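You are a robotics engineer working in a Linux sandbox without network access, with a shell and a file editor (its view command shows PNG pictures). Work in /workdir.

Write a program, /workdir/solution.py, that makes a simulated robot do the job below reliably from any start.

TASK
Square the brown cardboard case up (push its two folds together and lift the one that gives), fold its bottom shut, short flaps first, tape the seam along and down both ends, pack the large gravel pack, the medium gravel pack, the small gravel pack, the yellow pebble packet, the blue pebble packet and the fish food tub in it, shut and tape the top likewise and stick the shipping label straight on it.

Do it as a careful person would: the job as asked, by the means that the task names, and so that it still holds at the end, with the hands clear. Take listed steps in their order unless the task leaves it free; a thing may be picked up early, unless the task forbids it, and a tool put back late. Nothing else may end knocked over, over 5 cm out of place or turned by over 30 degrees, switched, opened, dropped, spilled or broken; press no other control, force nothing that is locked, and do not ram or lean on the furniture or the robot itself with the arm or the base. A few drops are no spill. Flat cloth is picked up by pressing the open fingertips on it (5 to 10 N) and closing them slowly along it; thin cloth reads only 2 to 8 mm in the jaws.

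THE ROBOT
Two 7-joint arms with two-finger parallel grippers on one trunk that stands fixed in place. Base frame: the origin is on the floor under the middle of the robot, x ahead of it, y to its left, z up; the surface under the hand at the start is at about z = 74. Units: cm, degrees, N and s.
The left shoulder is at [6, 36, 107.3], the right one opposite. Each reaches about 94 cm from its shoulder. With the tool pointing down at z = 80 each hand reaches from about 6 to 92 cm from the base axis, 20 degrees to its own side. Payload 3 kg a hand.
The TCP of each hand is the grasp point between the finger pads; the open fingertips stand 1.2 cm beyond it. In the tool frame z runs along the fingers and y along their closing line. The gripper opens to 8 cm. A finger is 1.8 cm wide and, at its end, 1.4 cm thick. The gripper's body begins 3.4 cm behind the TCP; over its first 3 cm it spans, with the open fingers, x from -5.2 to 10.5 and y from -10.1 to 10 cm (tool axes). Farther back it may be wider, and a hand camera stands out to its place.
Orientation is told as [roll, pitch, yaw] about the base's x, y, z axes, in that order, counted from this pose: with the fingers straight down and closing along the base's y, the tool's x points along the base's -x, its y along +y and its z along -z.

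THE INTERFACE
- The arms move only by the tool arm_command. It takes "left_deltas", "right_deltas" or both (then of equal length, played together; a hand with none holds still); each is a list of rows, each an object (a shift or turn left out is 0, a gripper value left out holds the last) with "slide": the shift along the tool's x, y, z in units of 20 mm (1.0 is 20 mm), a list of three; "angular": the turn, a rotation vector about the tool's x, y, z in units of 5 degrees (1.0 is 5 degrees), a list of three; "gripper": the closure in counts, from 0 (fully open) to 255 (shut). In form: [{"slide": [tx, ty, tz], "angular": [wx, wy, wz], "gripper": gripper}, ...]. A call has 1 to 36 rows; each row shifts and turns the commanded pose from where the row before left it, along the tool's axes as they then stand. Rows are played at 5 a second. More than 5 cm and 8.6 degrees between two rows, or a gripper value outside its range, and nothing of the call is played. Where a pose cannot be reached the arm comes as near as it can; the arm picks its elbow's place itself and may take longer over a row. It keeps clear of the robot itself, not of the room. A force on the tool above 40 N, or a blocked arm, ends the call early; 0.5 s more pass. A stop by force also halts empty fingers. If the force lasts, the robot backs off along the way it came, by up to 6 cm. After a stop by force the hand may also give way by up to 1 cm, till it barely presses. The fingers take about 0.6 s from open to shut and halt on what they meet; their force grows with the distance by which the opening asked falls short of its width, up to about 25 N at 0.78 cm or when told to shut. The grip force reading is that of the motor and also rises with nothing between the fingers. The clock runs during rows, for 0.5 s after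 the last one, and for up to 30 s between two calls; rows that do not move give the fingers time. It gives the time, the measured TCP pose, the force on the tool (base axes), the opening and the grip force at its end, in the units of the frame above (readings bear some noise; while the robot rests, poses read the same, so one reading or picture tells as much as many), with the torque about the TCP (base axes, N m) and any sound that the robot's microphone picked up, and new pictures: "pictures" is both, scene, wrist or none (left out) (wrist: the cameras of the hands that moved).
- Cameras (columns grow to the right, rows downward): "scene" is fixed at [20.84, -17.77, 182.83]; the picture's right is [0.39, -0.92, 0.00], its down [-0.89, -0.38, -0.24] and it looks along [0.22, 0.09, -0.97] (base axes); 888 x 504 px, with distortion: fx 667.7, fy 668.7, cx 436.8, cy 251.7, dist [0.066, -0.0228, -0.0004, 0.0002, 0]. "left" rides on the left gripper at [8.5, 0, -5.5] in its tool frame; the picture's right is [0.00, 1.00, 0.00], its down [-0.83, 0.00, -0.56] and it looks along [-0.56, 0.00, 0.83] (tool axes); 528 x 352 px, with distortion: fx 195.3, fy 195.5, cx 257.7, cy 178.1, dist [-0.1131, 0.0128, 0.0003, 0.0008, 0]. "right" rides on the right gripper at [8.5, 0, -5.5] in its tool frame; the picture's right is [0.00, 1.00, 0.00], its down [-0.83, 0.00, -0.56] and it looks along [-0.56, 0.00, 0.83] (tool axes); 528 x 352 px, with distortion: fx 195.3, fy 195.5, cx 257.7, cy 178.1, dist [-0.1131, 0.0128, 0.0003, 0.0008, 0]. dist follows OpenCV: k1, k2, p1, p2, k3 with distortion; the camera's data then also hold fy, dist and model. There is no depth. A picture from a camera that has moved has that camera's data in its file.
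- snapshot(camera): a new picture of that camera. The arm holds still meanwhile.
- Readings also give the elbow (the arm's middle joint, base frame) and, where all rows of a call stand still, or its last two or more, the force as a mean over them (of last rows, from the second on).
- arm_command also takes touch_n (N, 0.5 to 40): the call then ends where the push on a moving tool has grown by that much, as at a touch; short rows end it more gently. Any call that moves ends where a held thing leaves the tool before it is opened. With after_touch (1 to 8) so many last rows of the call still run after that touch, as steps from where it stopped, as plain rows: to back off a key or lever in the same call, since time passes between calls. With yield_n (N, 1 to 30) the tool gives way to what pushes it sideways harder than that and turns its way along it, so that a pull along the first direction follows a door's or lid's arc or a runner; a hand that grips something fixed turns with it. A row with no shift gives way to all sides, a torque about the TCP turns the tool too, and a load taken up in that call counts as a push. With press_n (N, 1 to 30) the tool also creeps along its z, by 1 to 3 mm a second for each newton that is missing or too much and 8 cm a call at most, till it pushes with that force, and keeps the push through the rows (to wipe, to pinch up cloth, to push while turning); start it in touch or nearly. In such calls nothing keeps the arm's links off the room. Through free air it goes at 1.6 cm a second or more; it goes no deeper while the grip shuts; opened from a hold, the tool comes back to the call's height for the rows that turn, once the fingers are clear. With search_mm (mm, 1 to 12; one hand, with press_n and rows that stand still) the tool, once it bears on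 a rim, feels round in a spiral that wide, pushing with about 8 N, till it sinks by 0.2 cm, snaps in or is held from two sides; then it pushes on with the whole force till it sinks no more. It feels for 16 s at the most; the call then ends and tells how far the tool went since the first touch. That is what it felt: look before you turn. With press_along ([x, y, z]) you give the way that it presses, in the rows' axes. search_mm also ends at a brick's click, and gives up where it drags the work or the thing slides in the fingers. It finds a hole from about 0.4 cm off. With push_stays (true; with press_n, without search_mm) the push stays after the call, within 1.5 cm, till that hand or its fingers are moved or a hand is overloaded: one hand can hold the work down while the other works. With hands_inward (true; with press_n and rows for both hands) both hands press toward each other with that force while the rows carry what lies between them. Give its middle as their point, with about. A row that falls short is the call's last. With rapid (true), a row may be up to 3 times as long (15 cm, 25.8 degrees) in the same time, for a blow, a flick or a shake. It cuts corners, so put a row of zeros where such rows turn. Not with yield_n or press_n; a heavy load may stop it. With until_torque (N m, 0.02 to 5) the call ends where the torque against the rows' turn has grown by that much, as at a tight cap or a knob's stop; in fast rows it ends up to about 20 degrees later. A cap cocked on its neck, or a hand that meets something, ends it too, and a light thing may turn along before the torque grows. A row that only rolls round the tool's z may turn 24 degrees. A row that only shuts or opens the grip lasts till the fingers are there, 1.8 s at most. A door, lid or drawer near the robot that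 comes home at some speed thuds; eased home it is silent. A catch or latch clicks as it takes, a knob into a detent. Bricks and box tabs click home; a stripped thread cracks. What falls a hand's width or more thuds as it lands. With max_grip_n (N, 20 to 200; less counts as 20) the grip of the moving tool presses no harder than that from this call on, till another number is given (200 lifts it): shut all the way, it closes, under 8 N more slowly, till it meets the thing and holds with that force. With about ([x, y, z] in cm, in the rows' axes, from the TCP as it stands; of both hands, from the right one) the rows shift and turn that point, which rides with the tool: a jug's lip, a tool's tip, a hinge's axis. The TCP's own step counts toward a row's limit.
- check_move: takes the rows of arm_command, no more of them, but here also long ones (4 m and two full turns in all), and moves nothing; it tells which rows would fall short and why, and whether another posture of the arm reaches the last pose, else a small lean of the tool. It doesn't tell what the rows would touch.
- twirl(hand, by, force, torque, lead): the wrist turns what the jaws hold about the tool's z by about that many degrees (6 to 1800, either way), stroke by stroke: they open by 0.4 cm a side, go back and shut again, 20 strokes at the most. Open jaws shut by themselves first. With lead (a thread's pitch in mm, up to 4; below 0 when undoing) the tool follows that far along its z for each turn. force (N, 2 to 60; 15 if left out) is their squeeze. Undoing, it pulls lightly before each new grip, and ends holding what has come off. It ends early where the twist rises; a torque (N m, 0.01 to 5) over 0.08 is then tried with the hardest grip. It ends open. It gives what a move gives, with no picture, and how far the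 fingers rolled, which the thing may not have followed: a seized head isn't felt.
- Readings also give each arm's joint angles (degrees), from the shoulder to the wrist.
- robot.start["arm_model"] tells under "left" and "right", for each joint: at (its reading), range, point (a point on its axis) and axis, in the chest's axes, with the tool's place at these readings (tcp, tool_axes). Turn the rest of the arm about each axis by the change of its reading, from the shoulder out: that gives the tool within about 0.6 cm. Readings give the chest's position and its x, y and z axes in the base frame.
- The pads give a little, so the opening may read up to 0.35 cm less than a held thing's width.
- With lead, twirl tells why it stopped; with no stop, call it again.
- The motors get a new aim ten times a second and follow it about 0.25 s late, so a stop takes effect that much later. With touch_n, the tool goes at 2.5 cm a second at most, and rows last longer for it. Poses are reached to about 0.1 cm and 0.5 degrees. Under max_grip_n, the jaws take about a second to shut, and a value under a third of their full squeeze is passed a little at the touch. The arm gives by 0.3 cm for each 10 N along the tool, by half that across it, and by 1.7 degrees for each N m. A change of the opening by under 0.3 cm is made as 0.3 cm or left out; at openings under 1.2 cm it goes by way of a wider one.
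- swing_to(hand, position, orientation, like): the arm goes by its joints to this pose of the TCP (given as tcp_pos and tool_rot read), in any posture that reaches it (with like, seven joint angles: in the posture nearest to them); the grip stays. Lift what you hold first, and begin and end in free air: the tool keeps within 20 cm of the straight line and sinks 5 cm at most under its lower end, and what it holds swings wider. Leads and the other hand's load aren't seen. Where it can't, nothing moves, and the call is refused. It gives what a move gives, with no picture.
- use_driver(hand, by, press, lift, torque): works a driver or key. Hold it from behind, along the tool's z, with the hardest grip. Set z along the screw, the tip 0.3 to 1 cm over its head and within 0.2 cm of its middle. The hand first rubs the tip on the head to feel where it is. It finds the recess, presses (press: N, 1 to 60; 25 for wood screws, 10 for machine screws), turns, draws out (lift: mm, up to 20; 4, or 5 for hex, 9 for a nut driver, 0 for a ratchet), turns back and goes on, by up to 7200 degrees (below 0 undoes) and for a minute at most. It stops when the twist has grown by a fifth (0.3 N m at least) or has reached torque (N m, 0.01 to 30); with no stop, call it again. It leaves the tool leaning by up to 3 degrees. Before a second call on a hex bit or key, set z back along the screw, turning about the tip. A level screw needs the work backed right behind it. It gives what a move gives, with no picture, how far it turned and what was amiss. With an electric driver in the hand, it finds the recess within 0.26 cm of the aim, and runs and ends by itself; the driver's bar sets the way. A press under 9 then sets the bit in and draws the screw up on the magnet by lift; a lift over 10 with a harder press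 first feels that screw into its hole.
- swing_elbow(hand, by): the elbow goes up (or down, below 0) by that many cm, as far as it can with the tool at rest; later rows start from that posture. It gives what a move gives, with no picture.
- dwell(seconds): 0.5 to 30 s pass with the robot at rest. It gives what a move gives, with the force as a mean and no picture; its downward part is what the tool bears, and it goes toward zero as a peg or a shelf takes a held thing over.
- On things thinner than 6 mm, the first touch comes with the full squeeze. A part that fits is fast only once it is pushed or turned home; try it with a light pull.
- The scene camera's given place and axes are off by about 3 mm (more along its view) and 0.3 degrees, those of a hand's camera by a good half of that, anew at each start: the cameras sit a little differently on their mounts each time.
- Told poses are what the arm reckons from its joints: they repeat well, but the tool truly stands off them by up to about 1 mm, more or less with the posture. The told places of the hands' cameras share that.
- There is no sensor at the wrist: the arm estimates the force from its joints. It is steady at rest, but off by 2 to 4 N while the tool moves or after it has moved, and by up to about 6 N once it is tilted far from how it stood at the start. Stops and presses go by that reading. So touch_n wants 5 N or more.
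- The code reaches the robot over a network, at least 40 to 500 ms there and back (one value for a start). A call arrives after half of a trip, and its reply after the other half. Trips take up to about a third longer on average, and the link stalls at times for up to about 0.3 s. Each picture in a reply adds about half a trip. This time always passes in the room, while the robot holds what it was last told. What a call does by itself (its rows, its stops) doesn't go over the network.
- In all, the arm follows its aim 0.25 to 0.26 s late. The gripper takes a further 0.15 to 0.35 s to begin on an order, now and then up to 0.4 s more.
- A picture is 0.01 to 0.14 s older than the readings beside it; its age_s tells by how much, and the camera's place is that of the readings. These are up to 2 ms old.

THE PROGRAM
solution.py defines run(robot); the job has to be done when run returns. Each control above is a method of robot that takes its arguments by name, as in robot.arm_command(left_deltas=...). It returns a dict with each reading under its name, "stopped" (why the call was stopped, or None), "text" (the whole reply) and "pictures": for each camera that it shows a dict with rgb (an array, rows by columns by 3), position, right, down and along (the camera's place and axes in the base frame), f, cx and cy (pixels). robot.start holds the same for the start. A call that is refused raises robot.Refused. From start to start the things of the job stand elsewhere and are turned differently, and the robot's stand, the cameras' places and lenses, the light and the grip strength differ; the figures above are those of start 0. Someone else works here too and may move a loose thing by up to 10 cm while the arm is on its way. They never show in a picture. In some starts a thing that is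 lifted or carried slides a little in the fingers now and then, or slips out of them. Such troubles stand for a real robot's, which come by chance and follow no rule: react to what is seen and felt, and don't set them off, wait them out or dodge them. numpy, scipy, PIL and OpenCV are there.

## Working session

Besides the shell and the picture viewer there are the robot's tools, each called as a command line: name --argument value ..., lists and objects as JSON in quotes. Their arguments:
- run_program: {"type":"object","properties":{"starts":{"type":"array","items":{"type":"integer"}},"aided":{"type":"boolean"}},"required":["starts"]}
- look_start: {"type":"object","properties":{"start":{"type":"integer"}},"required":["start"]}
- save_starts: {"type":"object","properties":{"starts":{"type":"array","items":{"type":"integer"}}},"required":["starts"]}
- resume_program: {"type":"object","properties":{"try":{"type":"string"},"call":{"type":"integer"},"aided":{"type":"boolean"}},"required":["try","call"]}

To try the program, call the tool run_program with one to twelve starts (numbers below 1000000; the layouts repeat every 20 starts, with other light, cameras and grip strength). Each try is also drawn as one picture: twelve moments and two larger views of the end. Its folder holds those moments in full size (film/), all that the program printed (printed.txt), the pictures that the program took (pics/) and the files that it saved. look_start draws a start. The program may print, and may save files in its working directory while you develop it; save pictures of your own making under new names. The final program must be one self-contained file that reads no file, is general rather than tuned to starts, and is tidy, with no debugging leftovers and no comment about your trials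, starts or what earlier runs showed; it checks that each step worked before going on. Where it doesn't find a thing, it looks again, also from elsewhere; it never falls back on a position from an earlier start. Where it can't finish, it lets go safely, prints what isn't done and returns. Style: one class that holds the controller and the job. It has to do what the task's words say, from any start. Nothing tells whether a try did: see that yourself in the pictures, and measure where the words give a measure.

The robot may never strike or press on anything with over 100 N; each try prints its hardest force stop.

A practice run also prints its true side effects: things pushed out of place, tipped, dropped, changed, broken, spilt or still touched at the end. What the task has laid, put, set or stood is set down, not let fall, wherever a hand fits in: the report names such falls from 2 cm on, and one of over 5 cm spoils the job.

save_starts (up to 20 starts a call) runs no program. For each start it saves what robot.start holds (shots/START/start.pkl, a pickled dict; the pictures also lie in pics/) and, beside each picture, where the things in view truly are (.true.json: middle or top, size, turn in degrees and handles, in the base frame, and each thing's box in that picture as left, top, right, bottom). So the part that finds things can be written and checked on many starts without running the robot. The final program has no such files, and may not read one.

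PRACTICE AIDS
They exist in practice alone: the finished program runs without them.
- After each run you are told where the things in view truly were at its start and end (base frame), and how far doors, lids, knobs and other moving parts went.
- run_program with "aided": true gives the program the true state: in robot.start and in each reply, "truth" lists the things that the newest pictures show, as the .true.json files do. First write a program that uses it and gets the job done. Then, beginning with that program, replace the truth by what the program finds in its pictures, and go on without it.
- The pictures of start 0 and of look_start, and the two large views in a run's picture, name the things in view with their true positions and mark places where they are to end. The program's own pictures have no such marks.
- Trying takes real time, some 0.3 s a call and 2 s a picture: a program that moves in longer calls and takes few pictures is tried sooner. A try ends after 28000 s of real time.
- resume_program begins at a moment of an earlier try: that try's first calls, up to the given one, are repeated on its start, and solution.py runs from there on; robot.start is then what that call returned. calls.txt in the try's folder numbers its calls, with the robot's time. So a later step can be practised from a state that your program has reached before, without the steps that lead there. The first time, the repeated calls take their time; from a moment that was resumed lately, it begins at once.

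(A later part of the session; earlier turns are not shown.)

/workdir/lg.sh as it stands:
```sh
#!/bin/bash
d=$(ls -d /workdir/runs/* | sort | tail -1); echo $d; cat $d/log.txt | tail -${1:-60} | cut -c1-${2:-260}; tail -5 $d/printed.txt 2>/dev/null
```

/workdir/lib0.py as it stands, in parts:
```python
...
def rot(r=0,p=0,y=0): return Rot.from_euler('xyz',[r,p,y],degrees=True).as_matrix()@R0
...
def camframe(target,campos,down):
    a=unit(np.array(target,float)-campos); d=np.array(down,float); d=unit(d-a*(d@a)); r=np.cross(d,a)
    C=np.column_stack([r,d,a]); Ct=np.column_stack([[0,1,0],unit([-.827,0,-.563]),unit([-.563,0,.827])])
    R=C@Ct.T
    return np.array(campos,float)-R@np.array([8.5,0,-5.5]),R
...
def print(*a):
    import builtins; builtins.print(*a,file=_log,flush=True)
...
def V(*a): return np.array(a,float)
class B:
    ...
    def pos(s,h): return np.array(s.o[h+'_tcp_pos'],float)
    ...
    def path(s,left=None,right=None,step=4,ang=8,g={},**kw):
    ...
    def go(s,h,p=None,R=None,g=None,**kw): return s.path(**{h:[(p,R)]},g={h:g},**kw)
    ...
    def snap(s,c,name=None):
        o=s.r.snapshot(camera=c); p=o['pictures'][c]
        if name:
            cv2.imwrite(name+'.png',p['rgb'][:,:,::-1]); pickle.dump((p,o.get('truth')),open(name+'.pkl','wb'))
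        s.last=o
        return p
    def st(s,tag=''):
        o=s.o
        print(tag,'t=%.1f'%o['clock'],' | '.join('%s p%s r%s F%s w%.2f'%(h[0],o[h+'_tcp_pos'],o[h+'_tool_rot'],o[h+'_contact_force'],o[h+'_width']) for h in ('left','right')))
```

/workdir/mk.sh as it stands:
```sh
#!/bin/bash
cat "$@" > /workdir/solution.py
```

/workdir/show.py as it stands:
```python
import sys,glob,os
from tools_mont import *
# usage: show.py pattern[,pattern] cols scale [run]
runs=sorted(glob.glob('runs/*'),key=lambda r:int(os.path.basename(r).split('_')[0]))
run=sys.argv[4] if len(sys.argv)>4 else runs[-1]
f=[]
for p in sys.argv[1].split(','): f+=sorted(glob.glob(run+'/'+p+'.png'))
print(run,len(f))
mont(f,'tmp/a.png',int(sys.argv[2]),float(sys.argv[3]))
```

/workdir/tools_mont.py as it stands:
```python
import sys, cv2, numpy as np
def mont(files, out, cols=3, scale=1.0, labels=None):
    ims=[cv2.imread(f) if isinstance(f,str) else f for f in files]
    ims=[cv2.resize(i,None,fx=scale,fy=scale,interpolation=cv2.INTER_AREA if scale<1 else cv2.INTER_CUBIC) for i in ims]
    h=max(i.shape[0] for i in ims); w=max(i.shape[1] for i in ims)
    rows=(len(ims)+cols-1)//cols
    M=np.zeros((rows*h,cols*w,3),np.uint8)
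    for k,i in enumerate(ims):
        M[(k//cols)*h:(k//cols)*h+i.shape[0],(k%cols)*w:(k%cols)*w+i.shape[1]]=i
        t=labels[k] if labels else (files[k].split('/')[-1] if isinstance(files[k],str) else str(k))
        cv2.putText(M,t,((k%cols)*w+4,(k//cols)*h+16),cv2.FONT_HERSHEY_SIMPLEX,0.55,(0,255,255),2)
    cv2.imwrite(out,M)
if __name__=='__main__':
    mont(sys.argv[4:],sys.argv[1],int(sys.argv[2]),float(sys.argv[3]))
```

run_program --starts '[0]' --aided true

```text
start 0: the program ran to its end; ended at 73 s after 52 calls; force stops 1, the hardest at 108 N; side effects: tape gun is still touched; picture: runs/004_start0/film.png
truly, at the start (base frame, cm): large gravel pack middle [37.7, 2.0, 76.3], turned -92.0 degrees; brown cardboard case inside top [44.5, -20.0, 82.3], turned -90.0 degrees; medium gravel pack middle [46.0, 2.0, 76.0], turned -89.0 degrees; small gravel pack middle [54.3, 2.0, 75.8], turned -86.0 degrees; yellow pebble packet middle [37.7, 12.7, 75.7], turned -88.0 degrees; blue pebble packet middle [46.0, 12.7, 75.7], turned -93.0 degrees; fish food tub middle [54.3, 12.7, 76.3], turned -90.0 degrees; shipping label middle [66.5, -55.0, 81.5], turned -90.0 degrees; brown cardboard case back wall middle [49.0, -36.0, 75.0], turned to 178.0 degrees (shut 90.0, open 0.0); brown cardboard case back bottom flap middle [40.0, -36.0, 75.0], turned to 0.0 degrees (shut 90.0, open 0.0); brown cardboard case back top flap middle [58.0, -36.0, 75.0], turned to 0.0 degrees (shut 90.0, open 0.0); order tray middle [46.0, 6.5, 74.6], turned -90.0 degrees; brown cardboard case front bottom flap middle [40.0, -20.0, 74.1], turned to 0.0 degrees (shut 90.0, open 0.0); brown cardboard case front top flap middle [58.0, -20.0, 74.1],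 turned to 0.0 degrees (shut 90.0, open 0.0); brown cardboard case left bottom flap middle [40.3, -16.0, 74.8], turned to 0.0 degrees (shut 90.0, open 0.0); brown cardboard case left wall middle [49.0, -16.0, 74.8], turned to 2.0 degrees (shut 90.0, open 0.0)
truly, at the end (base frame, cm): large gravel pack middle [37.7, 2.0, 76.3], turned -92.0 degrees; brown cardboard case inside top [44.5, -20.0, 82.3], turned -90.0 degrees; medium gravel pack middle [46.0, 2.0, 76.0], turned -89.0 degrees; yellow pebble packet middle [37.7, 12.7, 75.7], turned -88.0 degrees; blue pebble packet middle [46.0, 12.7, 75.7], turned -93.0 degrees; shipping label middle [66.5, -55.0, 81.5], turned -90.0 degrees; blue tape gun middle [38.3, -20.3, 98.1], turned 90.0 degrees; brown cardboard case front bottom flap middle [40.0, -20.0, 74.1], turned to 0.0 degrees (shut 90.0, open 0.0); brown cardboard case left bottom flap middle [40.3, -16.0, 74.8], turned to 0.0 degrees (shut 90.0, open 0.0); brown cardboard case back bottom flap middle [40.0, -36.0, 75.0], turned to 0.0 degrees (shut 90.0, open 0.0); brown cardboard case left wall middle [49.0, -16.0, 74.8], turned to 2.0 degrees (shut 90.0, open 0.0); brown cardboard case back wall middle [49.0, -36.0, 75.0], turned to 178.0 degrees (shut 90.0, open 0.0); order tray middle [46.0, 6.5, 74.6], turned -90.0 degrees; brown cardboard case front top flap middle [58.0, -20.0, 74.1], turned to 0.0 degrees (shut 90.0, open 0.0); brown cardboard case left top flap middle [57.7, -16.0, 74.8], turned to 0.0 degrees (shut 90.0, open 0.0); brown cardboard case back top flap middle [58.0, -36.0, 75.0], turned to 0.0 degrees (shut 90.0, open 0.0)
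truly, parts that move: brown cardboard case back wall turns from 90 (shut) to 0 (open) degrees: 178 at the start, 178 to 178 on the way, 178 at the end; brown cardboard case back bottom flap turns from 90 (shut) to 0 (open) degrees: 0 at the start, 0 to 0 on the way, 0 at the end; brown cardboard case back top flap turns from 90 (shut) to 0 (open) degrees: 0 at the start, 0 to 0 on the way, 0 at the end; brown cardboard case front bottom flap turns from 90 (shut) to 0 (open) degrees: 0 at the start, 0 to 0 on the way, 0 at the end; brown cardboard case front top flap turns from 90 (shut) to 0 (open) degrees: 0 at the start, 0 to 0 on the way, 0 at the end; brown cardboard case left bottom flap turns from 90 (shut) to 0 (open) degrees: 0 at the start, 0 to 0 on the way, 0 at the end; brown cardboard case left wall turns from 90 (shut) to 0 (open) degrees: 2 at the start, 2 to 2 on the way, 2 at the end; brown cardboard case right top flap turns from 90 (shut) to 0 (open) degrees: -0 at the start, -0 to -0 on the way, -0 at the end
```

```bash
cd /workdir; python3 show.py 'n?,q?,r?' 4 0.95; ./lg.sh | grep -v "^n"
```

```text
runs/004_start0 12
/workdir/runs/004_start0
  stopped: stopped in row 6 (right hand): the force on the tool passed its limit at 108 N (the readings are from after the stop); the commanded pose is now the measured one
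 t=49.3 l p[39.97, 24.97, 110.0] r[0.0, 0.0, 0.0] F[-0.9, -0.1, 0.0] w8.02 | r p[44.42, -69.56, 76.85] r[0.0, 0.0, 10.3] F[1.7, 0.4, 0.3] w2.20
 t=52.8 l p[39.99, 24.96, 110.0] r[0.0, 0.0, 0.0] F[0.2, -1.4, 0.8] w8.02 | r p[44.53, -69.54, 96.89] r[-0.1, 0.5, 10.2] F[1.1, -0.2, -4.3] w2.20
[-0.22, 0.29, 0.13] [{'name': 'blue tape gun', 'centre': [48.8, -67.0, 94.9], 'size': [30.7, 12.5, 5.8], 'yaw': 10.0, 'tilt': 22, 'foot_top_z': [86.3, 103.4], 'handles': [[40.6, -70.2, 98.4]]}]
 t=56.6 l p[39.98, 24.96, 110.0] r[0.0, 0.0, 0.0] F[-0.6, 0.0, 1.1] w8.02 | r p[40.07, -25.01, 100.11] r[-1.1, 0.1, 90.1] F[0.8, -0.8, -4.5] w2.20
[-0.47, -0.08, 0.11] [{'name': 'blue tape gun', 'centre': [38.4, -20.3, 98.1], 'size': [30.7, 12.5, 5.8], 'yaw': 90.0, 'tilt': 22, 'foot_top_z': [89.6, 106.6], 'handles': [[40.0, -29.0, 101.6]]}]
 t=61.5 l p[40.03, -8.4, 106.63] r[0.3, 13.6, -89.9] F[0.8, -0.8, 0.8] w8.02 | r p[40.07, -25.01, 100.11] r[-0.5, -0.3, 90.0] F[1.1, 0.1, -3.9] w2.20
 t=63.5 l p[40.03, -6.11, 102.07] r[0.0, -29.3, -90.0] F[-2.4, 0.0, 1.1] w8.02 | r p[40.07, -25.03, 100.08] r[-0.5, -0.3, 90.0] F[1.0, -0.4, -3.4] w2.20
 t=65.6 l p[39.33, -6.44, 101.81] r[-0.1, -33.7, -45.1] F[-2.8, 1.3, 0.6] w8.02 | r p[40.07, -25.03, 100.09] r[-0.5, -0.3, 90.0] F[1.2, -0.4, -3.5] w2.20
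 t=71.5 l p[40.67, -6.47, 101.85] r[0.1, -33.8, -135.1] F[-1.9, -0.5, 1.8] w8.02 | r p[40.07, -25.0, 100.1] r[-0.5, -0.3, 90.0] F[1.3, -0.7, -3.9] w2.20
 t=73.2 l p[42.12, -6.8, 102.11] r[0.4, -36.0, -175.3] F[-1.6, -1.6, 2.7] w8.02 | r p[40.09, -25.02, 100.08] r[-0.5, -0.3, 90.0] F[1.8, -0.9, -3.8] w2.20
[{'name': 'blue tape gun', 'centre': [38.3, -20.3, 98.1], 'size': [30.7, 12.5, 5.8], 'yaw': 90.0, 'tilt': 22, 'foot_top_z': [89.7, 106.5], 'handles': [[40.0, -29.0, 101.6]]}]
```

View /workdir/tmp/a.png

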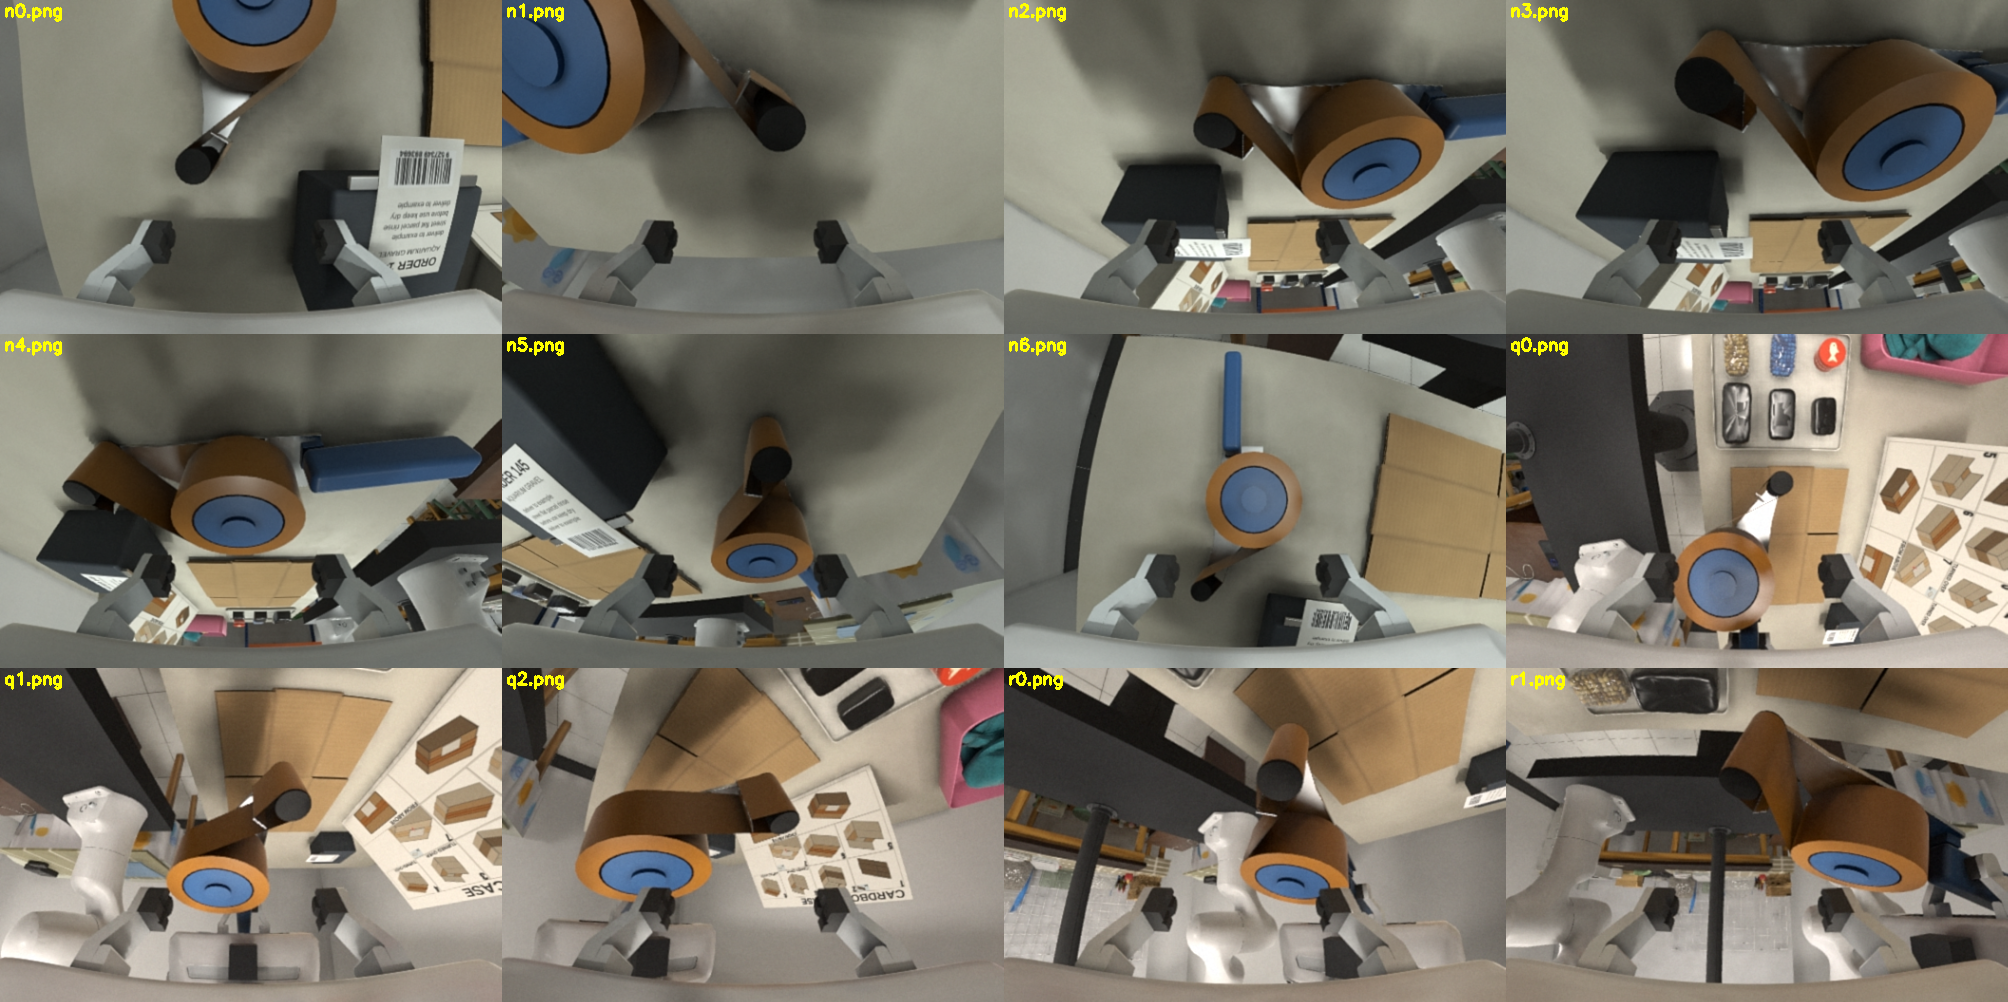

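```bash
cd /workdir; cat > dbg.py <<'E'
def short(n): return n.replace('brown cardboard case ','').replace(' flap','').replace('bottom','B').replace('top','T').replace(' wall','W').replace('front','f').replace('back','b').replace('left','l').replace('right','r').replace(' ','')
def truth(b,name=None,cams=('scene','left','right'),full=False):
    T={}; ims=[]
    for c in cams:
        o=b.r.snapshot(camera=c); p=o['pictures'][c]
        for t in o.get('truth') or []: T[short(t['name'])]=t
        ims.append(cv2.resize(p['rgb'],(620,352),interpolation=cv2.INTER_AREA) if c=='scene' else p['rgb'])
        if name: pickle.dump(p,open(name+'_'+c+'.pkl','wb'))
    if name: cv2.imwrite(name+'.png',np.hstack(ims)[:,:,::-1])
    print('  ',name,' '.join('%s=%.0f'%(k,t['now']) for k,t in sorted(T.items()) if 'now' in t), *[(k,t.get('top') or t.get('centre'),t.get('yaw'),t.get('tilt')) for k,t in T.items() if k in('inside','bluetapegun','browncardboardcase') or 'tape' in k and k!='bluetapegun'])
    if full:
        for k,t in sorted(T.items()):
            if 'now' in t: print('     ',k,t['centre'],t['axis'],t['pivot'])
    return T
E
cat > e4.py <<'E'
def run(robot):
    b=B(robot)
    X=49; yl=-8; yr=-48
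    b.path(left=[(V(X,yl+1.6,90),rot(0,0,-90))],right=[(V(X,yr-2,90),rot(0,0,90))])
    b.path(left=[(V(X,yl+1.6,77),None)],right=[(V(X,yr-2,77),None)],step=2); b.st()
    b.go('left',V(X,yl+1.6,74),touch_n=6,step=0.5); b.st()
    b.go('right',V(X,yr-2,74),touch_n=6,step=0.5); b.st()
    b.path(left=[(V(X,yl+1.6,75.35),None)],right=[(V(X,yr-2,75.35),None)],step=2); b.st()
    truth(b,'s0')
    b.go('right',V(X,yr+3,75.35),touch_n=12,step=0.3); b.st()
    truth(b,'s1')
    p=b.pos('right')
    for i in range(1,5):
        b.go('right',p+V(0,0.1*i+0.1,0.7*i),step=0.3); b.st()
        truth(b,'s%d'%(i+1),('scene','right'))
E
./mk.sh lib0.py dbg.py e4.py
```

```text
(no output)
```

run_program --starts '[0]' --aided true

```text
start 0: the program ran to its end; ended at 20 s after 24 calls; force stops 0; side effects: order box is still touched; order box right is still touched; order box left is still touched; picture: runs/005_start0/film.png
truly, at the start (base frame, cm): large gravel pack middle [37.7, 2.0, 76.3], turned -92.0 degrees; brown cardboard case inside top [44.5, -20.0, 82.3], turned -90.0 degrees; medium gravel pack middle [46.0, 2.0, 76.0], turned -89.0 degrees; small gravel pack middle [54.3, 2.0, 75.8], turned -86.0 degrees; yellow pebble packet middle [37.7, 12.7, 75.7], turned -88.0 degrees; blue pebble packet middle [46.0, 12.7, 75.7], turned -93.0 degrees; fish food tub middle [54.3, 12.7, 76.3], turned -90.0 degrees; shipping label middle [66.5, -55.0, 81.5], turned -90.0 degrees; brown cardboard case back wall middle [49.0, -36.0, 75.0], turned to 178.0 degrees (shut 90.0, open 0.0); brown cardboard case back bottom flap middle [40.0, -36.0, 75.0], turned to 0.0 degrees (shut 90.0, open 0.0); brown cardboard case back top flap middle [58.0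, -36.0, 75.0], turned to 0.0 degrees (shut 90.0, open 0.0); order tray middle [46.0, 6.5, 74.6], turned -90.0 degrees; brown cardboard case front bottom flap middle [40.0, -20.0, 74.1], turned to 0.0 degrees (shut 90.0, open 0.0); brown cardboard case front top flap middle [58.0, -20.0, 74.1], turned to 0.0 degrees (shut 90.0, open 0.0); brown cardboard case left bottom flap middle [40.3, -16.0, 74.8], turned to 0.0 degrees (shut 90.0, open 0.0); brown cardboard case left wall middle [49.0, -16.0, 74.8], turned to 2.0 degrees (shut 90.0, open 0.0)
truly, at the end (base frame, cm): brown cardboard case middle [49.1, -18.6, 75.0], turned -90.0 degrees; large gravel pack middle [37.7, 2.0, 76.3], turned -92.0 degrees; brown cardboard case inside top [44.6, -18.0, 83.1], turned -90.0 degrees; medium gravel pack middle [46.0, 2.0, 76.0], turned -89.0 degrees; small gravel pack middle [54.3, 2.0, 75.8], turned -86.0 degrees; blue pebble packet middle [46.0, 12.7, 75.7], turned -93.0 degrees; fish food tub middle [54.3, 12.7, 76.3], turned -90.0 degrees; shipping label middle [66.5, -55.0, 81.5], turned -90.0 degrees; brown cardboard case left wall middle [49.1, -14.5, 75.3], turned to 2.0 degrees (shut 90.0, open 0.0); brown cardboard case right wall middle [49.1, -38.5, 76.7], turned to 2.0 degrees (shut 90.0, open 0.0); brown cardboard case left top flap middle [57.8, -14.5, 75.3], turned to 0.0 degrees (shut 90.0, open 0.0); brown cardboard case left bottom flap middle [40.4, -14.5, 75.3], turned to 0.0 degrees (shut 90.0, open 0.0); brown cardboard case right top flap middle [57.8, -38.5, 76.7], turned to -0.0 degrees (shut 90.0, open 0.0); brown cardboard case right bottom flap middle [40.4, -38.5, 76.7], turned to -0.0 degrees (shut 90.0, open 0.0); order tray middle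 [46.0, 6.5, 74.6], turned -90.0 degrees; brown cardboard case back wall middle [49.1, -34.5, 77.0], turned to 178.0 degrees (shut 90.0, open 0.0)
truly, parts that move: brown cardboard case back wall turns from 90 (shut) to 0 (open) degrees: 178 at the start, 178 to 178 on the way, 178 at the end; brown cardboard case back bottom flap turns from 90 (shut) to 0 (open) degrees: 0 at the start, 0 to 0 on the way, 0 at the end; brown cardboard case back top flap turns from 90 (shut) to 0 (open) degrees: 0 at the start, 0 to 0 on the way, 0 at the end; brown cardboard case front bottom flap turns from 90 (shut) to 0 (open) degrees: 0 at the start, 0 to 0 on the way, 0 at the end; brown cardboard case front top flap turns from 90 (shut) to 0 (open) degrees: 0 at the start, 0 to 0 on the way, 0 at the end; brown cardboard case left bottom flap turns from 90 (shut) to 0 (open) degrees: 0 at the start, 0 to 0 on the way, 0 at the end; brown cardboard case left wall turns from 90 (shut) to 0 (open) degrees: 2 at the start, 2 to 2 on the way, 2 at the end; brown cardboard case left top flap turns from 90 (shut) to 0 (open) degrees: 0 at the start, 0 to 0 on the way, 0 at the end
```

```bash
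cd /workdir; python3 show.py 's1,s5' 1 1; ./lg.sh
```

```text
runs/005_start0 2
/workdir/runs/005_start0
 t=5.1 l p[48.93, -6.39, 77.0] r[0.1, 0.1, -89.9] F[-1.9, -0.6, 1.3] w8.02 | r p[49.05, -49.9, 77.0] r[0.1, 0.1, 90.0] F[0.4, -0.2, 1.2] w8.02
  stopped: stopped in row 6 (left hand): the force on the tool changed by as much as was asked; the commanded pose now lies on the row's line, as far along as the tool got
 t=6.9 l p[48.93, -6.37, 75.23] r[0.1, 0.1, -89.9] F[-0.6, -0.5, 2.5] w8.02 | r p[49.04, -49.93, 77.03] r[0.1, 0.2, 90.0] F[0.7, -0.1, 1.0] w8.02
  stopped: stopped in row 6 (right hand): the force on the tool changed by as much as was asked; the commanded pose now lies on the row's line, as far along as the tool got
 t=8.7 l p[48.93, -6.37, 75.24] r[0.1, 0.1, -90.0] F[-1.6, -0.7, 1.2] w8.02 | r p[49.03, -49.9, 75.23] r[0.1, 0.1, 90.0] F[-0.2, 0.5, 3.2] w8.02
 t=9.5 l p[48.96, -6.36, 75.34] r[0.1, 0.1, -89.9] F[-1.3, -0.2, 0.4] w8.02 | r p[49.0, -50.04, 75.35] r[0.1, 0.1, 90.0] F[0.3, 0.9, 0.6] w8.02
   s0 bW=178 fB=0 fT=0 lB=0 lT=0 lW=2 rB=-0 rT=-0 rW=2 ('inside', [44.5, -20.0, 82.3], -90.0, None) ('bluetapegun', [49.0, -67.0, 76.9], 10.0, 0) ('browncardboardcase', [49.0, -20.0, 74.1], -90.0, 0)
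  stopped: stopped in row 11 (right hand): the force on the tool changed by as much as was asked; the commanded pose now lies on the row's line, as far along as the tool got
 t=12.8 l p[49.02, -6.01, 75.27] r[0.0, 0.4, -90.0] F[-1.0, -0.1, 1.0] w8.02 | r p[49.06, -47.75, 75.37] r[0.0, 0.4, 90.0] F[-0.4, -0.2, 0.0] w8.02
   s1 bW=178 lB=0 lT=0 lW=2 rB=-0 rT=-0 rW=2 ('browncardboardcase', [49.0, -18.9, 74.1], -90.0, 0) ('inside', [44.6, -18.9, 82.3], -90.0, None)
 t=14.5 l p[49.02, -5.93, 75.3] r[0.0, 0.4, -90.1] F[-1.0, 2.1, 1.1] w8.02 | r p[49.01, -47.64, 76.02] r[0.0, 0.4, 89.9] F[0.2, -2.7, -1.6] w8.02
   s2 bW=178 lB=0 lT=0 lW=2 rB=-0 rT=-0 rW=2 ('browncardboardcase', [49.0, -18.8, 74.3], -90.0, 1) ('inside', [44.6, -18.7, 82.5], -90.0, None)
 t=16.0 l p[49.05, -5.82, 75.26] r[-0.1, 0.5, -90.1] F[-1.6, 5.3, 0.8] w8.02 | r p[49.02, -47.49, 76.79] r[0.0, 0.5, 89.9] F[1.1, -4.7, -1.4] w8.02
   s3 bW=178 lB=0 lT=0 lW=2 rB=-0 rT=-0 rW=2 ('browncardboardcase', [49.0, -18.7, 74.6], -90.0, 2) ('inside', [44.6, -18.4, 82.7], -90.0, None)
 t=17.6 l p[49.06, -5.8, 75.26] r[-0.1, 0.6, -90.1] F[-1.0, 5.7, 0.8] w8.02 | r p[49.05, -47.44, 77.42] r[0.0, 0.5, 89.9] F[1.2, -5.5, -1.0] w8.02
   s4 bW=178 lB=0 lT=0 lW=2 rB=-0 rT=-0 rW=2 ('browncardboardcase', [49.0, -18.7, 74.7], -90.0, 3) ('inside', [44.6, -18.3, 82.9], -90.0, None)
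 t=19.3 l p[49.04, -5.71, 75.24] r[-0.1, 0.6, -90.0] F[-1.9, 6.7, 2.4] w8.02 | r p[49.09, -47.3, 78.28] r[0.0, 0.4, 90.0] F[0.5, -6.1, -1.5] w8.02
   s5 bW=178 lB=0 lT=0 lW=2 rB=-0 rT=-0 rW=2 ('browncardboardcase', [49.1, -18.6, 75.0], -90.0, 4) ('inside', [44.6, -18.0, 83.1], -90.0, None)
```

View /workdir/tmp/a.png

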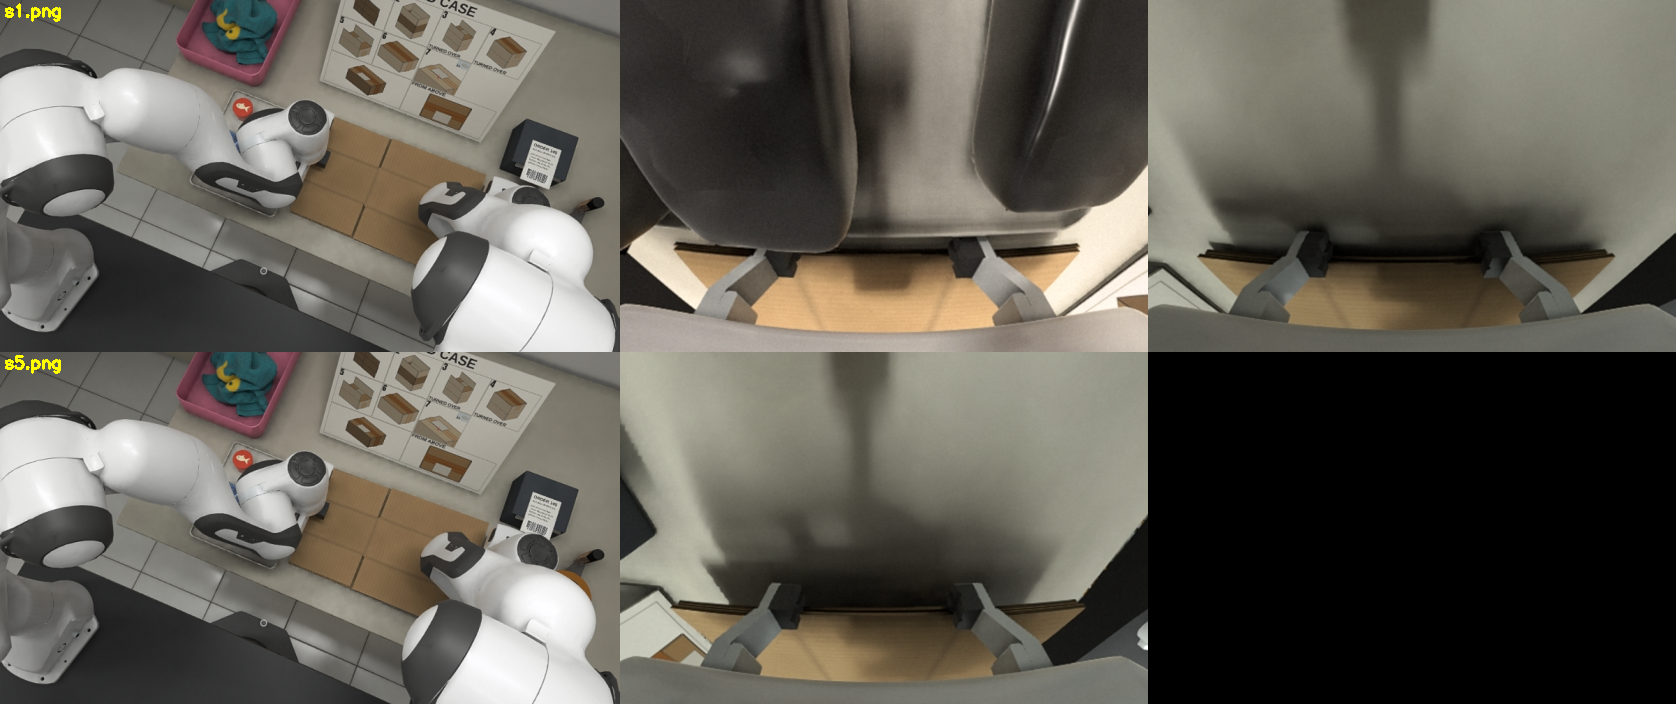

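```bash
cd /workdir; cat >> dbg.py <<'E'
def tr(b,tag=''):
    o=b.o; T={short(t['name']):t for t in o.get('truth') or []}
    c=T.get('browncardboardcase')
    print(tag,' | '.join('%s %s F%s'%(h[0],np.round(o[h+'_tcp_pos'],1),np.round(o[h+'_contact_force'],0)) for h in ('left','right')),' '.join('%s=%.0f'%(k,t['now']) for k,t in sorted(T.items()) if 'now' in t),(c['centre'],c['yaw'],c['tilt']) if c else '')
    return T
E
cat > e5.py <<'E'
def run(robot):
    b=B(robot)
    X=49; yl=-8; yr=-48
    RL=Rot.from_euler('x',-35,degrees=True).as_matrix()@rot(0,0,-90)
    print(RL)
    b.path(left=[(V(X,yl+1.2,90),RL)],right=[(V(X,yr-2,90),rot(0,0,90))])
    b.path(left=[(V(X,yl+1.9,77),None)],right=[(V(X,yr-2,77),None)],step=2); b.st()
    b.go('left',V(X,yl+1.9,74),touch_n=6,step=0.5); b.st()
    b.path(left=[(b.pos('left')+V(0,0,0.05),None)],right=[(V(X,yr-2,75.35),None)],step=2); b.st()
    truth(b,'s0')
    b.go('right',V(X,yr+3,75.35),touch_n=8,step=0.3); tr(b)
    p=b.pos('right')
    for i in range(1,9):
        b.go('right',p+V(0,0.25*i,0.1*i),step=0.3); tr(b)
    truth(b,'s1')
E
./mk.sh lib0.py dbg.py e5.py
```

```text
(no output)
```

run_program --starts '[0]' --aided true

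```text
start 0: the program ran to its end; ended at 19 s after 19 calls; force stops 0; side effects: order box right is still touched; picture: runs/006_start0/film.png
truly, at the start (base frame, cm): large gravel pack middle [37.7, 2.0, 76.3], turned -92.0 degrees; brown cardboard case inside top [44.5, -20.0, 82.3], turned -90.0 degrees; medium gravel pack middle [46.0, 2.0, 76.0], turned -89.0 degrees; small gravel pack middle [54.3, 2.0, 75.8], turned -86.0 degrees; yellow pebble packet middle [37.7, 12.7, 75.7], turned -88.0 degrees; blue pebble packet middle [46.0, 12.7, 75.7], turned -93.0 degrees; fish food tub middle [54.3, 12.7, 76.3], turned -90.0 degrees; shipping label middle [66.5, -55.0, 81.5], turned -90.0 degrees; brown cardboard case back wall middle [49.0, -36.0, 75.0], turned to 178.0 degrees (shut 90.0, open 0.0); brown cardboard case back bottom flap middle [40.0, -36.0, 75.0], turned to 0.0 degrees (shut 90.0, open 0.0); brown cardboard case back top flap middle [58.0, -36.0, 75.0], turned to 0.0 degrees (shut 90.0, open 0.0); order tray middle [46.0, 6.5, 74.6], turned -90.0 degrees; brown cardboard case front bottom flap middle [40.0, -20.0, 74.1], turned to 0.0 degrees (shut 90.0, open 0.0); brown cardboard case front top flap middle [58.0, -20.0, 74.1], turned to 0.0 degrees (shut 90.0, open 0.0); brown cardboard case left bottom flap middle [40.3, -16.0, 74.8], turned to 0.0 degrees (shut 90.0, open 0.0); brown cardboard case left wall middle [49.0, -16.0, 74.8], turned to 2.0 degrees (shut 90.0, open 0.0)
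truly, at the end (base frame, cm): large gravel pack middle [37.6, 4.1, 76.3], turned -92.0 degrees; brown cardboard case inside top [44.5, -14.1, 82.5], turned -90.0 degrees; medium gravel pack middle [45.2, 5.0, 76.0], turned -92.0 degrees; small gravel pack middle [54.2, 4.2, 75.8], turned -86.0 degrees; yellow pebble packet middle [37.5, 14.8, 75.7], turned -88.0 degrees; blue pebble packet middle [45.8, 14.9, 75.7], turned -93.0 degrees; shipping label middle [66.5, -55.0, 81.5], turned -90.0 degrees; brown cardboard case left wall middle [48.9, -10.2, 74.9], turned to 2.1 degrees (shut 90.0, open 0.0); brown cardboard case right wall middle [49.0, -34.3, 75.0], turned to 2.1 degrees (shut 90.0, open 0.0); brown cardboard case left top flap middle [57.6, -10.2, 74.9], turned to 0.0 degrees (shut 90.0, open 0.0); brown cardboard case left bottom flap middle [40.2, -10.3, 74.9], turned to 0.0 degrees (shut 90.0, open 0.0); brown cardboard case front top flap middle [58.0, -14.2, 74.4], turned to 0.0 degrees (shut 90.0, open 0.0); brown cardboard case right bottom flap middle [40.3, -34.3, 75.0], turned to -0.0 degrees (shut 90.0, open 0.0); brown cardboard case right top flap middle [57.7, -34.2, 75.0], turned to -0.0 degrees (shut 90.0, open 0.0); brown cardboard case back wall middle [49.0, -30.2, 75.6], turned to 177.9 degrees (shut 90.0, open 0.0); brown cardboard case front bottom flap middle [39.9, -14.3, 74.4], turned to 0.0 degrees (shut 90.0, open 0.0)
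truly, parts that move: brown cardboard case back wall turns from 90 (shut) to 0 (open) degrees: 178 at the start, 177.9 to 178 on the way, 177.9 at the end; brown cardboard case back bottom flap turns from 90 (shut) to 0 (open) degrees: 0 at the start, 0 to 0 on the way, 0 at the end; brown cardboard case back top flap turns from 90 (shut) to 0 (open) degrees: 0 at the start, 0 to 0 on the way, 0 at the end; brown cardboard case front bottom flap turns from 90 (shut) to 0 (open) degrees: 0 at the start, 0 to 0 on the way, 0 at the end; brown cardboard case front top flap turns from 90 (shut) to 0 (open) degrees: 0 at the start, 0 to 0 on the way, 0 at the end; brown cardboard case left bottom flap turns from 90 (shut) to 0 (open) degrees: 0 at the start, 0 to 0 on the way, 0 at the end; brown cardboard case left wall turns from 90 (shut) to 0 (open) degrees: 2 at the start, 2 to 2.1 on the way, 2.1 at the end; brown cardboard case left top flap turns from 90 (shut) to 0 (open) degrees: 0 at the start, 0 to 0 on the way, 0 at the end
```

```bash
cd /workdir; python3 show.py 's0,s1' 1 1; ./lg.sh
```

```text
runs/006_start0 2
/workdir/runs/006_start0
[[-0.    1.    0.  ]
 [ 0.82  0.   -0.57]
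 [-0.57 -0.   -0.82]]
  short left [49.04 -6.22 78.21] [49.  -6.1 77. ]
 t=5.1 l p[49.04, -6.22, 78.21] r[2.3, -30.9, -92.8] F[-0.7, -5.9, 31.7] w8.02 | r p[49.02, -49.99, 77.05] r[0.1, 0.0, 90.1] F[0.8, -0.2, 0.8] w8.02
  stopped: stopped in row 3 (left hand): the force on the tool changed by as much as was asked; the commanded pose now lies on the row's line, as far along as the tool got
 t=6.2 l p[49.46, -5.85, 77.74] r[3.4, -29.3, -93.8] F[-1.8, 0.1, 1.8] w8.02 | r p[49.05, -49.94, 77.0] r[0.2, 0.1, 90.1] F[0.7, -0.3, 0.3] w8.02
 t=7.0 l p[49.36, -6.04, 78.01] r[3.5, -30.3, -93.9] F[-2.0, 0.2, 2.0] w8.02 | r p[48.97, -50.02, 75.41] r[0.1, 0.0, 90.0] F[0.5, -0.6, 1.2] w8.02
   s0 bB=0 bT=0 bW=178 lB=0 lT=0 lW=2 rB=-0 rT=-0 rW=2 ('inside', [44.5, -20.0, 82.3], -90.0, None) ('bluetapegun', [49.0, -67.0, 76.9], 10.0, 0) ('browncardboardcase', [49.0, -20.0, 74.1], -90.0, 0)
 l [49.4 -6.  78. ] F[-2.  0.  2.] | r [ 49.  -45.1  75.4] F[ 1. -5. -0.] bW=178 lB=0 lT=0 lW=2 rB=-0 rT=-0 rW=2 ([49.0, -16.2, 74.2], -90.0, 0)
 l [49.4 -6.  78. ] F[-2.  0.  2.] | r [ 49.  -44.9  75.5] F[-0. -4. -1.] bW=178 fT=0 lB=0 lT=0 lW=2 rB=-0 rT=-0 rW=2 ([49.0, -16.0, 74.2], -90.0, 0)
 l [49.4 -6.  78. ] F[-2.  1.  2.] | r [ 48.9 -44.6  75.6] F[ 1. -4. -1.] bW=178 fT=0 lB=0 lT=0 lW=2 rB=-0 rT=-0 rW=2 ([49.0, -15.7, 74.2], -90.0, 0)
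 l [49.4 -6.  78. ] F[-2.  1.  2.] | r [ 49.  -44.3  75.6] F[ 1. -4. -0.] bW=178 fT=0 lB=0 lT=0 lW=2 rB=-0 rT=-0 rW=2 ([49.0, -15.4, 74.2], -90.0, 0)
 l [49.4 -6.  78. ] F[-2.  1.  2.] | r [ 49.  -44.2  75.8] F[ 1. -5. -1.] bW=178 fT=0 lB=0 lT=0 lW=2 rB=-0 rT=-0 rW=2 ([49.0, -15.4, 74.2], -90.0, 0)
 l [49.4 -6.  78. ] F[-2.  1.  2.] | r [ 49.  -43.8  75.8] F[ 1. -4. -0.] bW=178 fT=0 lB=0 lT=0 lW=2 rB=-0 rT=-0 rW=2 ([49.0, -15.0, 74.3], -90.0, 0)
 l [49.4 -6.  78. ] F[-2.  1.  2.] | r [ 49.  -43.6  76. ] F[ 2. -5. -1.] bW=178 fT=0 lB=0 lT=0 lW=2 rB=-0 rT=-0 rW=2 ([48.9, -14.8, 74.3], -90.0, 1)
 l [49.4 -6.  78. ] F[-2.  1.  2.] | r [ 48.8 -43.3  76. ] F[ 2. -4.  0.] bW=178 fT=0 lB=0 lT=0 lW=2 rB=-0 rT=-0 rW=2 ([48.9, -14.4, 74.3], -90.0, 1)
 l [49.4 -6.  78. ] F[-2.  1.  2.] | r [ 49.  -43.1  76.2] F[ 2. -5. -0.] bW=178 fT=0 lB=0 lT=0 lW=2 rB=-0 rT=-0 rW=2 ([48.9, -14.3, 74.4], -90.0, 1)
   s1 bW=178 fB=0 fT=0 lB=0 lT=0 lW=2 rB=-0 rT=-0 rW=2 ('browncardboardcase', [48.9, -14.2, 74.4], -90.0, 1) ('inside', [44.5, -14.1, 82.5], -90.0, None)
```

```bash
cd /workdir; cat > e5.py <<'E'
def run(robot):
    b=B(robot)
    p,R=camframe(V(48,-15,106),V(48,8,104),V(0,0,1))
    b.path(left=[(p,R)],right=[(V(48,-15,100),rot(0,0,0))]); b.snap('left','h0')
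    b.go('right',None,rot(0,0,90)); b.snap('left','h1'); b.st()
    b.go('right',None,rot(0,0,-90)); b.snap('left','h2')
    b.go('right',None,rot(0,0,0),g=255); b.go('right',V(48,-12,104),rot(90,0,0)); b.snap('left','h3'); b.st()
    b.go('right',V(48,-15,100),rot(0,0,0),g=0)
    X=49; yl=-8; yr=-48
    b.path(left=[(V(X,yl+1.2,95),rot(0,0,-90))],right=[(V(X,yr-2,95),rot(0,0,90))])
    b.path(left=[(V(X,yl+1.2,75.35),None)],right=[(V(X,yr-2,75.35),None)],step=1.5); b.st()
    b.go('left',V(X,yl-3,75.35),step=0.5,touch_n=8)
    truth(b,'s0')
    b.go('right',V(X,yr+3,75.35),touch_n=8,step=0.3); tr(b)
    p=b.pos('right')
    for i in range(1,9):
        b.go('right',p+V(0,0.25*i,0.1*i),step=0.3); tr(b)
    truth(b,'s1')
E
./mk.sh lib0.py dbg.py e5.py
```

```text
(no output)
```

run_program --starts '[0]' --aided true

```text
start 0: the program ran to its end; ended at 44 s after 32 calls; force stops 0; side effects: gravel pack is still touched; picture: runs/007_start0/film.png
truly, at the start (base frame, cm): large gravel pack middle [37.7, 2.0, 76.3], turned -92.0 degrees; brown cardboard case inside top [44.5, -20.0, 82.3], turned -90.0 degrees; medium gravel pack middle [46.0, 2.0, 76.0], turned -89.0 degrees; small gravel pack middle [54.3, 2.0, 75.8], turned -86.0 degrees; yellow pebble packet middle [37.7, 12.7, 75.7], turned -88.0 degrees; blue pebble packet middle [46.0, 12.7, 75.7], turned -93.0 degrees; fish food tub middle [54.3, 12.7, 76.3], turned -90.0 degrees; shipping label middle [66.5, -55.0, 81.5], turned -90.0 degrees; brown cardboard case back wall middle [49.0, -36.0, 75.0], turned to 178.0 degrees (shut 90.0, open 0.0); brown cardboard case back bottom flap middle [40.0, -36.0, 75.0], turned to 0.0 degrees (shut 90.0, open 0.0); brown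 cardboard case back top flap middle [58.0, -36.0, 75.0], turned to 0.0 degrees (shut 90.0, open 0.0); order tray middle [46.0, 6.5, 74.6], turned -90.0 degrees; brown cardboard case front bottom flap middle [40.0, -20.0, 74.1], turned to 0.0 degrees (shut 90.0, open 0.0); brown cardboard case front top flap middle [58.0, -20.0, 74.1], turned to 0.0 degrees (shut 90.0, open 0.0); brown cardboard case left bottom flap middle [40.3, -16.0, 74.8], turned to 0.0 degrees (shut 90.0, open 0.0); brown cardboard case left wall middle [49.0, -16.0, 74.8], turned to 2.0 degrees (shut 90.0, open 0.0)
truly, at the end (base frame, cm): brown cardboard case middle [49.0, -20.0, 74.1], turned -90.0 degrees; large gravel pack middle [37.7, 2.0, 76.3], turned -92.0 degrees; brown cardboard case inside top [44.5, -20.0, 82.3], turned -90.0 degrees; medium gravel pack middle [46.0, 2.0, 76.0], turned -89.0 degrees; yellow pebble packet middle [37.7, 12.7, 75.7], turned -88.0 degrees; shipping label middle [66.5, -55.0, 81.5], turned -90.0 degrees; brown cardboard case left wall middle [49.0, -16.0, 74.8], turned to 2.0 degrees (shut 90.0, open 0.0); brown cardboard case left bottom flap middle [40.3, -16.0, 74.8], turned to 0.0 degrees (shut 90.0, open 0.0); brown cardboard case left top flap middle [57.7, -16.0, 74.8], turned to 0.0 degrees (shut 90.0, open 0.0); brown cardboard case front bottom flap middle [40.0, -20.0, 74.1], turned to 0.0 degrees (shut 90.0, open 0.0); brown cardboard case front top flap middle [58.0, -20.0, 74.1], turned to 0.0 degrees (shut 90.0, open 0.0); order tray middle [46.0, 6.5, 74.6], turned -90.0 degrees; brown cardboard case back wall middle [49.0, -36.0, 75.0], turned to 178.0 degrees (shut 90.0, open 0.0); brown cardboard case back bottom flap middle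 [40.0, -36.0, 75.0], turned to 0.0 degrees (shut 90.0, open 0.0); brown cardboard case back top flap middle [58.0, -36.0, 75.0], turned to 0.0 degrees (shut 90.0, open 0.0); cardboard case leaflet middle [79.0, -22.0, 87.3], turned -90.0 degrees
truly, parts that move: brown cardboard case back wall turns from 90 (shut) to 0 (open) degrees: 178 at the start, 178 to 178 on the way, 178 at the end; brown cardboard case back bottom flap turns from 90 (shut) to 0 (open) degrees: 0 at the start, 0 to 0 on the way, 0 at the end; brown cardboard case back top flap turns from 90 (shut) to 0 (open) degrees: 0 at the start, 0 to 0 on the way, 0 at the end; brown cardboard case front bottom flap turns from 90 (shut) to 0 (open) degrees: 0 at the start, 0 to 0 on the way, 0 at the end; brown cardboard case front top flap turns from 90 (shut) to 0 (open) degrees: 0 at the start, 0 to 0 on the way, 0 at the end; brown cardboard case left bottom flap turns from 90 (shut) to 0 (open) degrees: 0 at the start, 0 to 0 on the way, 0 at the end; brown cardboard case left wall turns from 90 (shut) to 0 (open) degrees: 2 at the start, 2 to 2 on the way, 2 at the end; brown cardboard case left top flap turns from 90 (shut) to 0 (open) degrees: 0 at the start, 0 to 0 on the way, 0 at the end
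```

```bash
cd /workdir; python3 -c "
from tools_mont import *
import glob
d=sorted(glob.glob('runs/*'))[-1]
mont([cv2.imread(d+'/h%d.png'%i)[::-1,::-1][30:300,110:430].copy() for i in range(4)],'tmp/a.png',2,2.6)"; ./lg.sh
```

```text
/workdir/runs/007_start0
 t=6.6 l p[47.97, -0.95, 108.72] r[-0.2, -60.7, -89.8] F[-2.8, 0.7, 3.4] w8.02 | r p[47.96, -15.01, 100.02] r[0.2, 0.1, 90.1] F[0.7, -0.3, 0.4] w8.02
  short right [ 47.78 -14.81 100.12] [ 48. -12. 104.]
 t=14.8 l p[47.97, -0.94, 108.7] r[-0.2, -60.7, -89.8] F[-2.9, 0.6, 3.4] w8.02 | r p[47.78, -14.81, 100.12] r[0.7, 0.6, -72.4] F[0.4, -0.4, 0.0] w0.00
  short left [ 48.07  -1.2  108.15] [49.  -6.8 95. ]
  short right [ 47.58 -14.79 100.11] [ 49. -50.  95.]
  short left [ 48.05  -1.35 106.98] [49.   -6.8  75.35]
  short right [ 47.54 -15.23  99.72] [ 49.   -50.    75.35]
 t=18.5 l p[48.05, -1.35, 106.98] r[-0.2, -58.1, -89.8] F[-3.8, 1.0, 2.0] w8.02 | r p[47.54, -15.23, 99.72] r[0.7, 0.1, -72.4] F[0.8, 0.4, 0.3] w8.02
  stopped: stopped in row 17 (left hand): the force on the tool changed by as much as was asked; the commanded pose now lies on the row's line, as far along as the tool got
   s0 bB=0 bT=0 bW=178 fB=0 fT=0 lB=0 lT=0 lW=2 ('inside', [44.5, -20.0, 82.3], -90.0, None) ('browncardboardcase', [49.0, -20.0, 74.1], -90.0, 0)
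  short right [ 46.96 -18.02  97.02] [ 49.   -45.    75.35]
 l [48.6 -8.7 83.2] F[-4. -0.  3.] | r [ 47. -18.  97.] F[0. 0. 1.] bB=0 bT=0 bW=178 fB=0 fT=0 lB=0 lT=0 lW=2 ([49.0, -20.0, 74.1], -90.0, 0)
 l [48.6 -8.7 83.2] F[-4.  0.  3.] | r [ 47.  -17.8  97.1] F[ 0. -0.  1.] bB=0 bT=0 bW=178 fB=0 fT=0 lB=0 lT=0 lW=2 ([49.0, -20.0, 74.1], -90.0, 0)
 l [48.6 -8.7 83.2] F[-3. -0.  4.] | r [ 47.  -17.5  97.2] F[ 0. -0.  1.] bB=0 bT=0 bW=178 fB=0 fT=0 lB=0 lT=0 lW=2 ([49.0, -20.0, 74.1], -90.0, 0)
 l [48.6 -8.7 83.2] F[-4. -1.  4.] | r [ 46.9 -17.3  97.3] F[-0. -0.  0.] bB=0 bT=0 bW=178 fB=0 fT=0 lB=0 lT=0 lW=2 ([49.0, -20.0, 74.1], -90.0, 0)
 l [48.6 -8.7 83.2] F[-4. -1.  2.] | r [ 47.  -17.   97.5] F[ 0. -0.  0.] bB=0 bT=0 bW=178 fB=0 fT=0 lB=0 lT=0 lW=2 ([49.0, -20.0, 74.1], -90.0, 0)
 l [48.6 -8.7 83.2] F[-4. -0.  2.] | r [ 46.9 -16.8  97.4] F[ 1. -1.  0.] bB=0 bT=0 bW=178 fB=0 fT=0 lB=0 lT=0 lW=2 ([49.0, -20.0, 74.1], -90.0, 0)
 l [48.6 -8.7 83.2] F[-4. -0.  2.] | r [ 47.  -16.5  97.6] F[ 1. -1. -0.] bB=0 bT=0 bW=178 fB=0 fT=0 lB=0 lT=0 lW=2 ([49.0, -20.0, 74.1], -90.0, 0)
 l [48.6 -8.8 83.2] F[-4. -0.  2.] | r [ 46.9 -16.2  97.8] F[ 1. -1.  0.] bB=0 bT=0 bW=178 fB=0 fT=0 lB=0 lT=0 lW=2 ([49.0, -20.0, 74.1], -90.0, 0)
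 l [48.6 -8.7 83.2] F[-4. -0.  3.] | r [ 47.  -16.   97.8] F[ 1. -1.  1.] bB=0 bT=0 bW=178 fB=0 fT=0 lB=0 lT=0 lW=2 ([49.0, -20.0, 74.1], -90.0, 0)
   s1 bB=0 bT=0 bW=178 fB=0 fT=0 lB=0 lT=0 lW=2 ('browncardboardcase', [49.0, -20.0, 74.1], -90.0, 0) ('inside', [44.5, -20.0, 82.3], -90.0, None)
```

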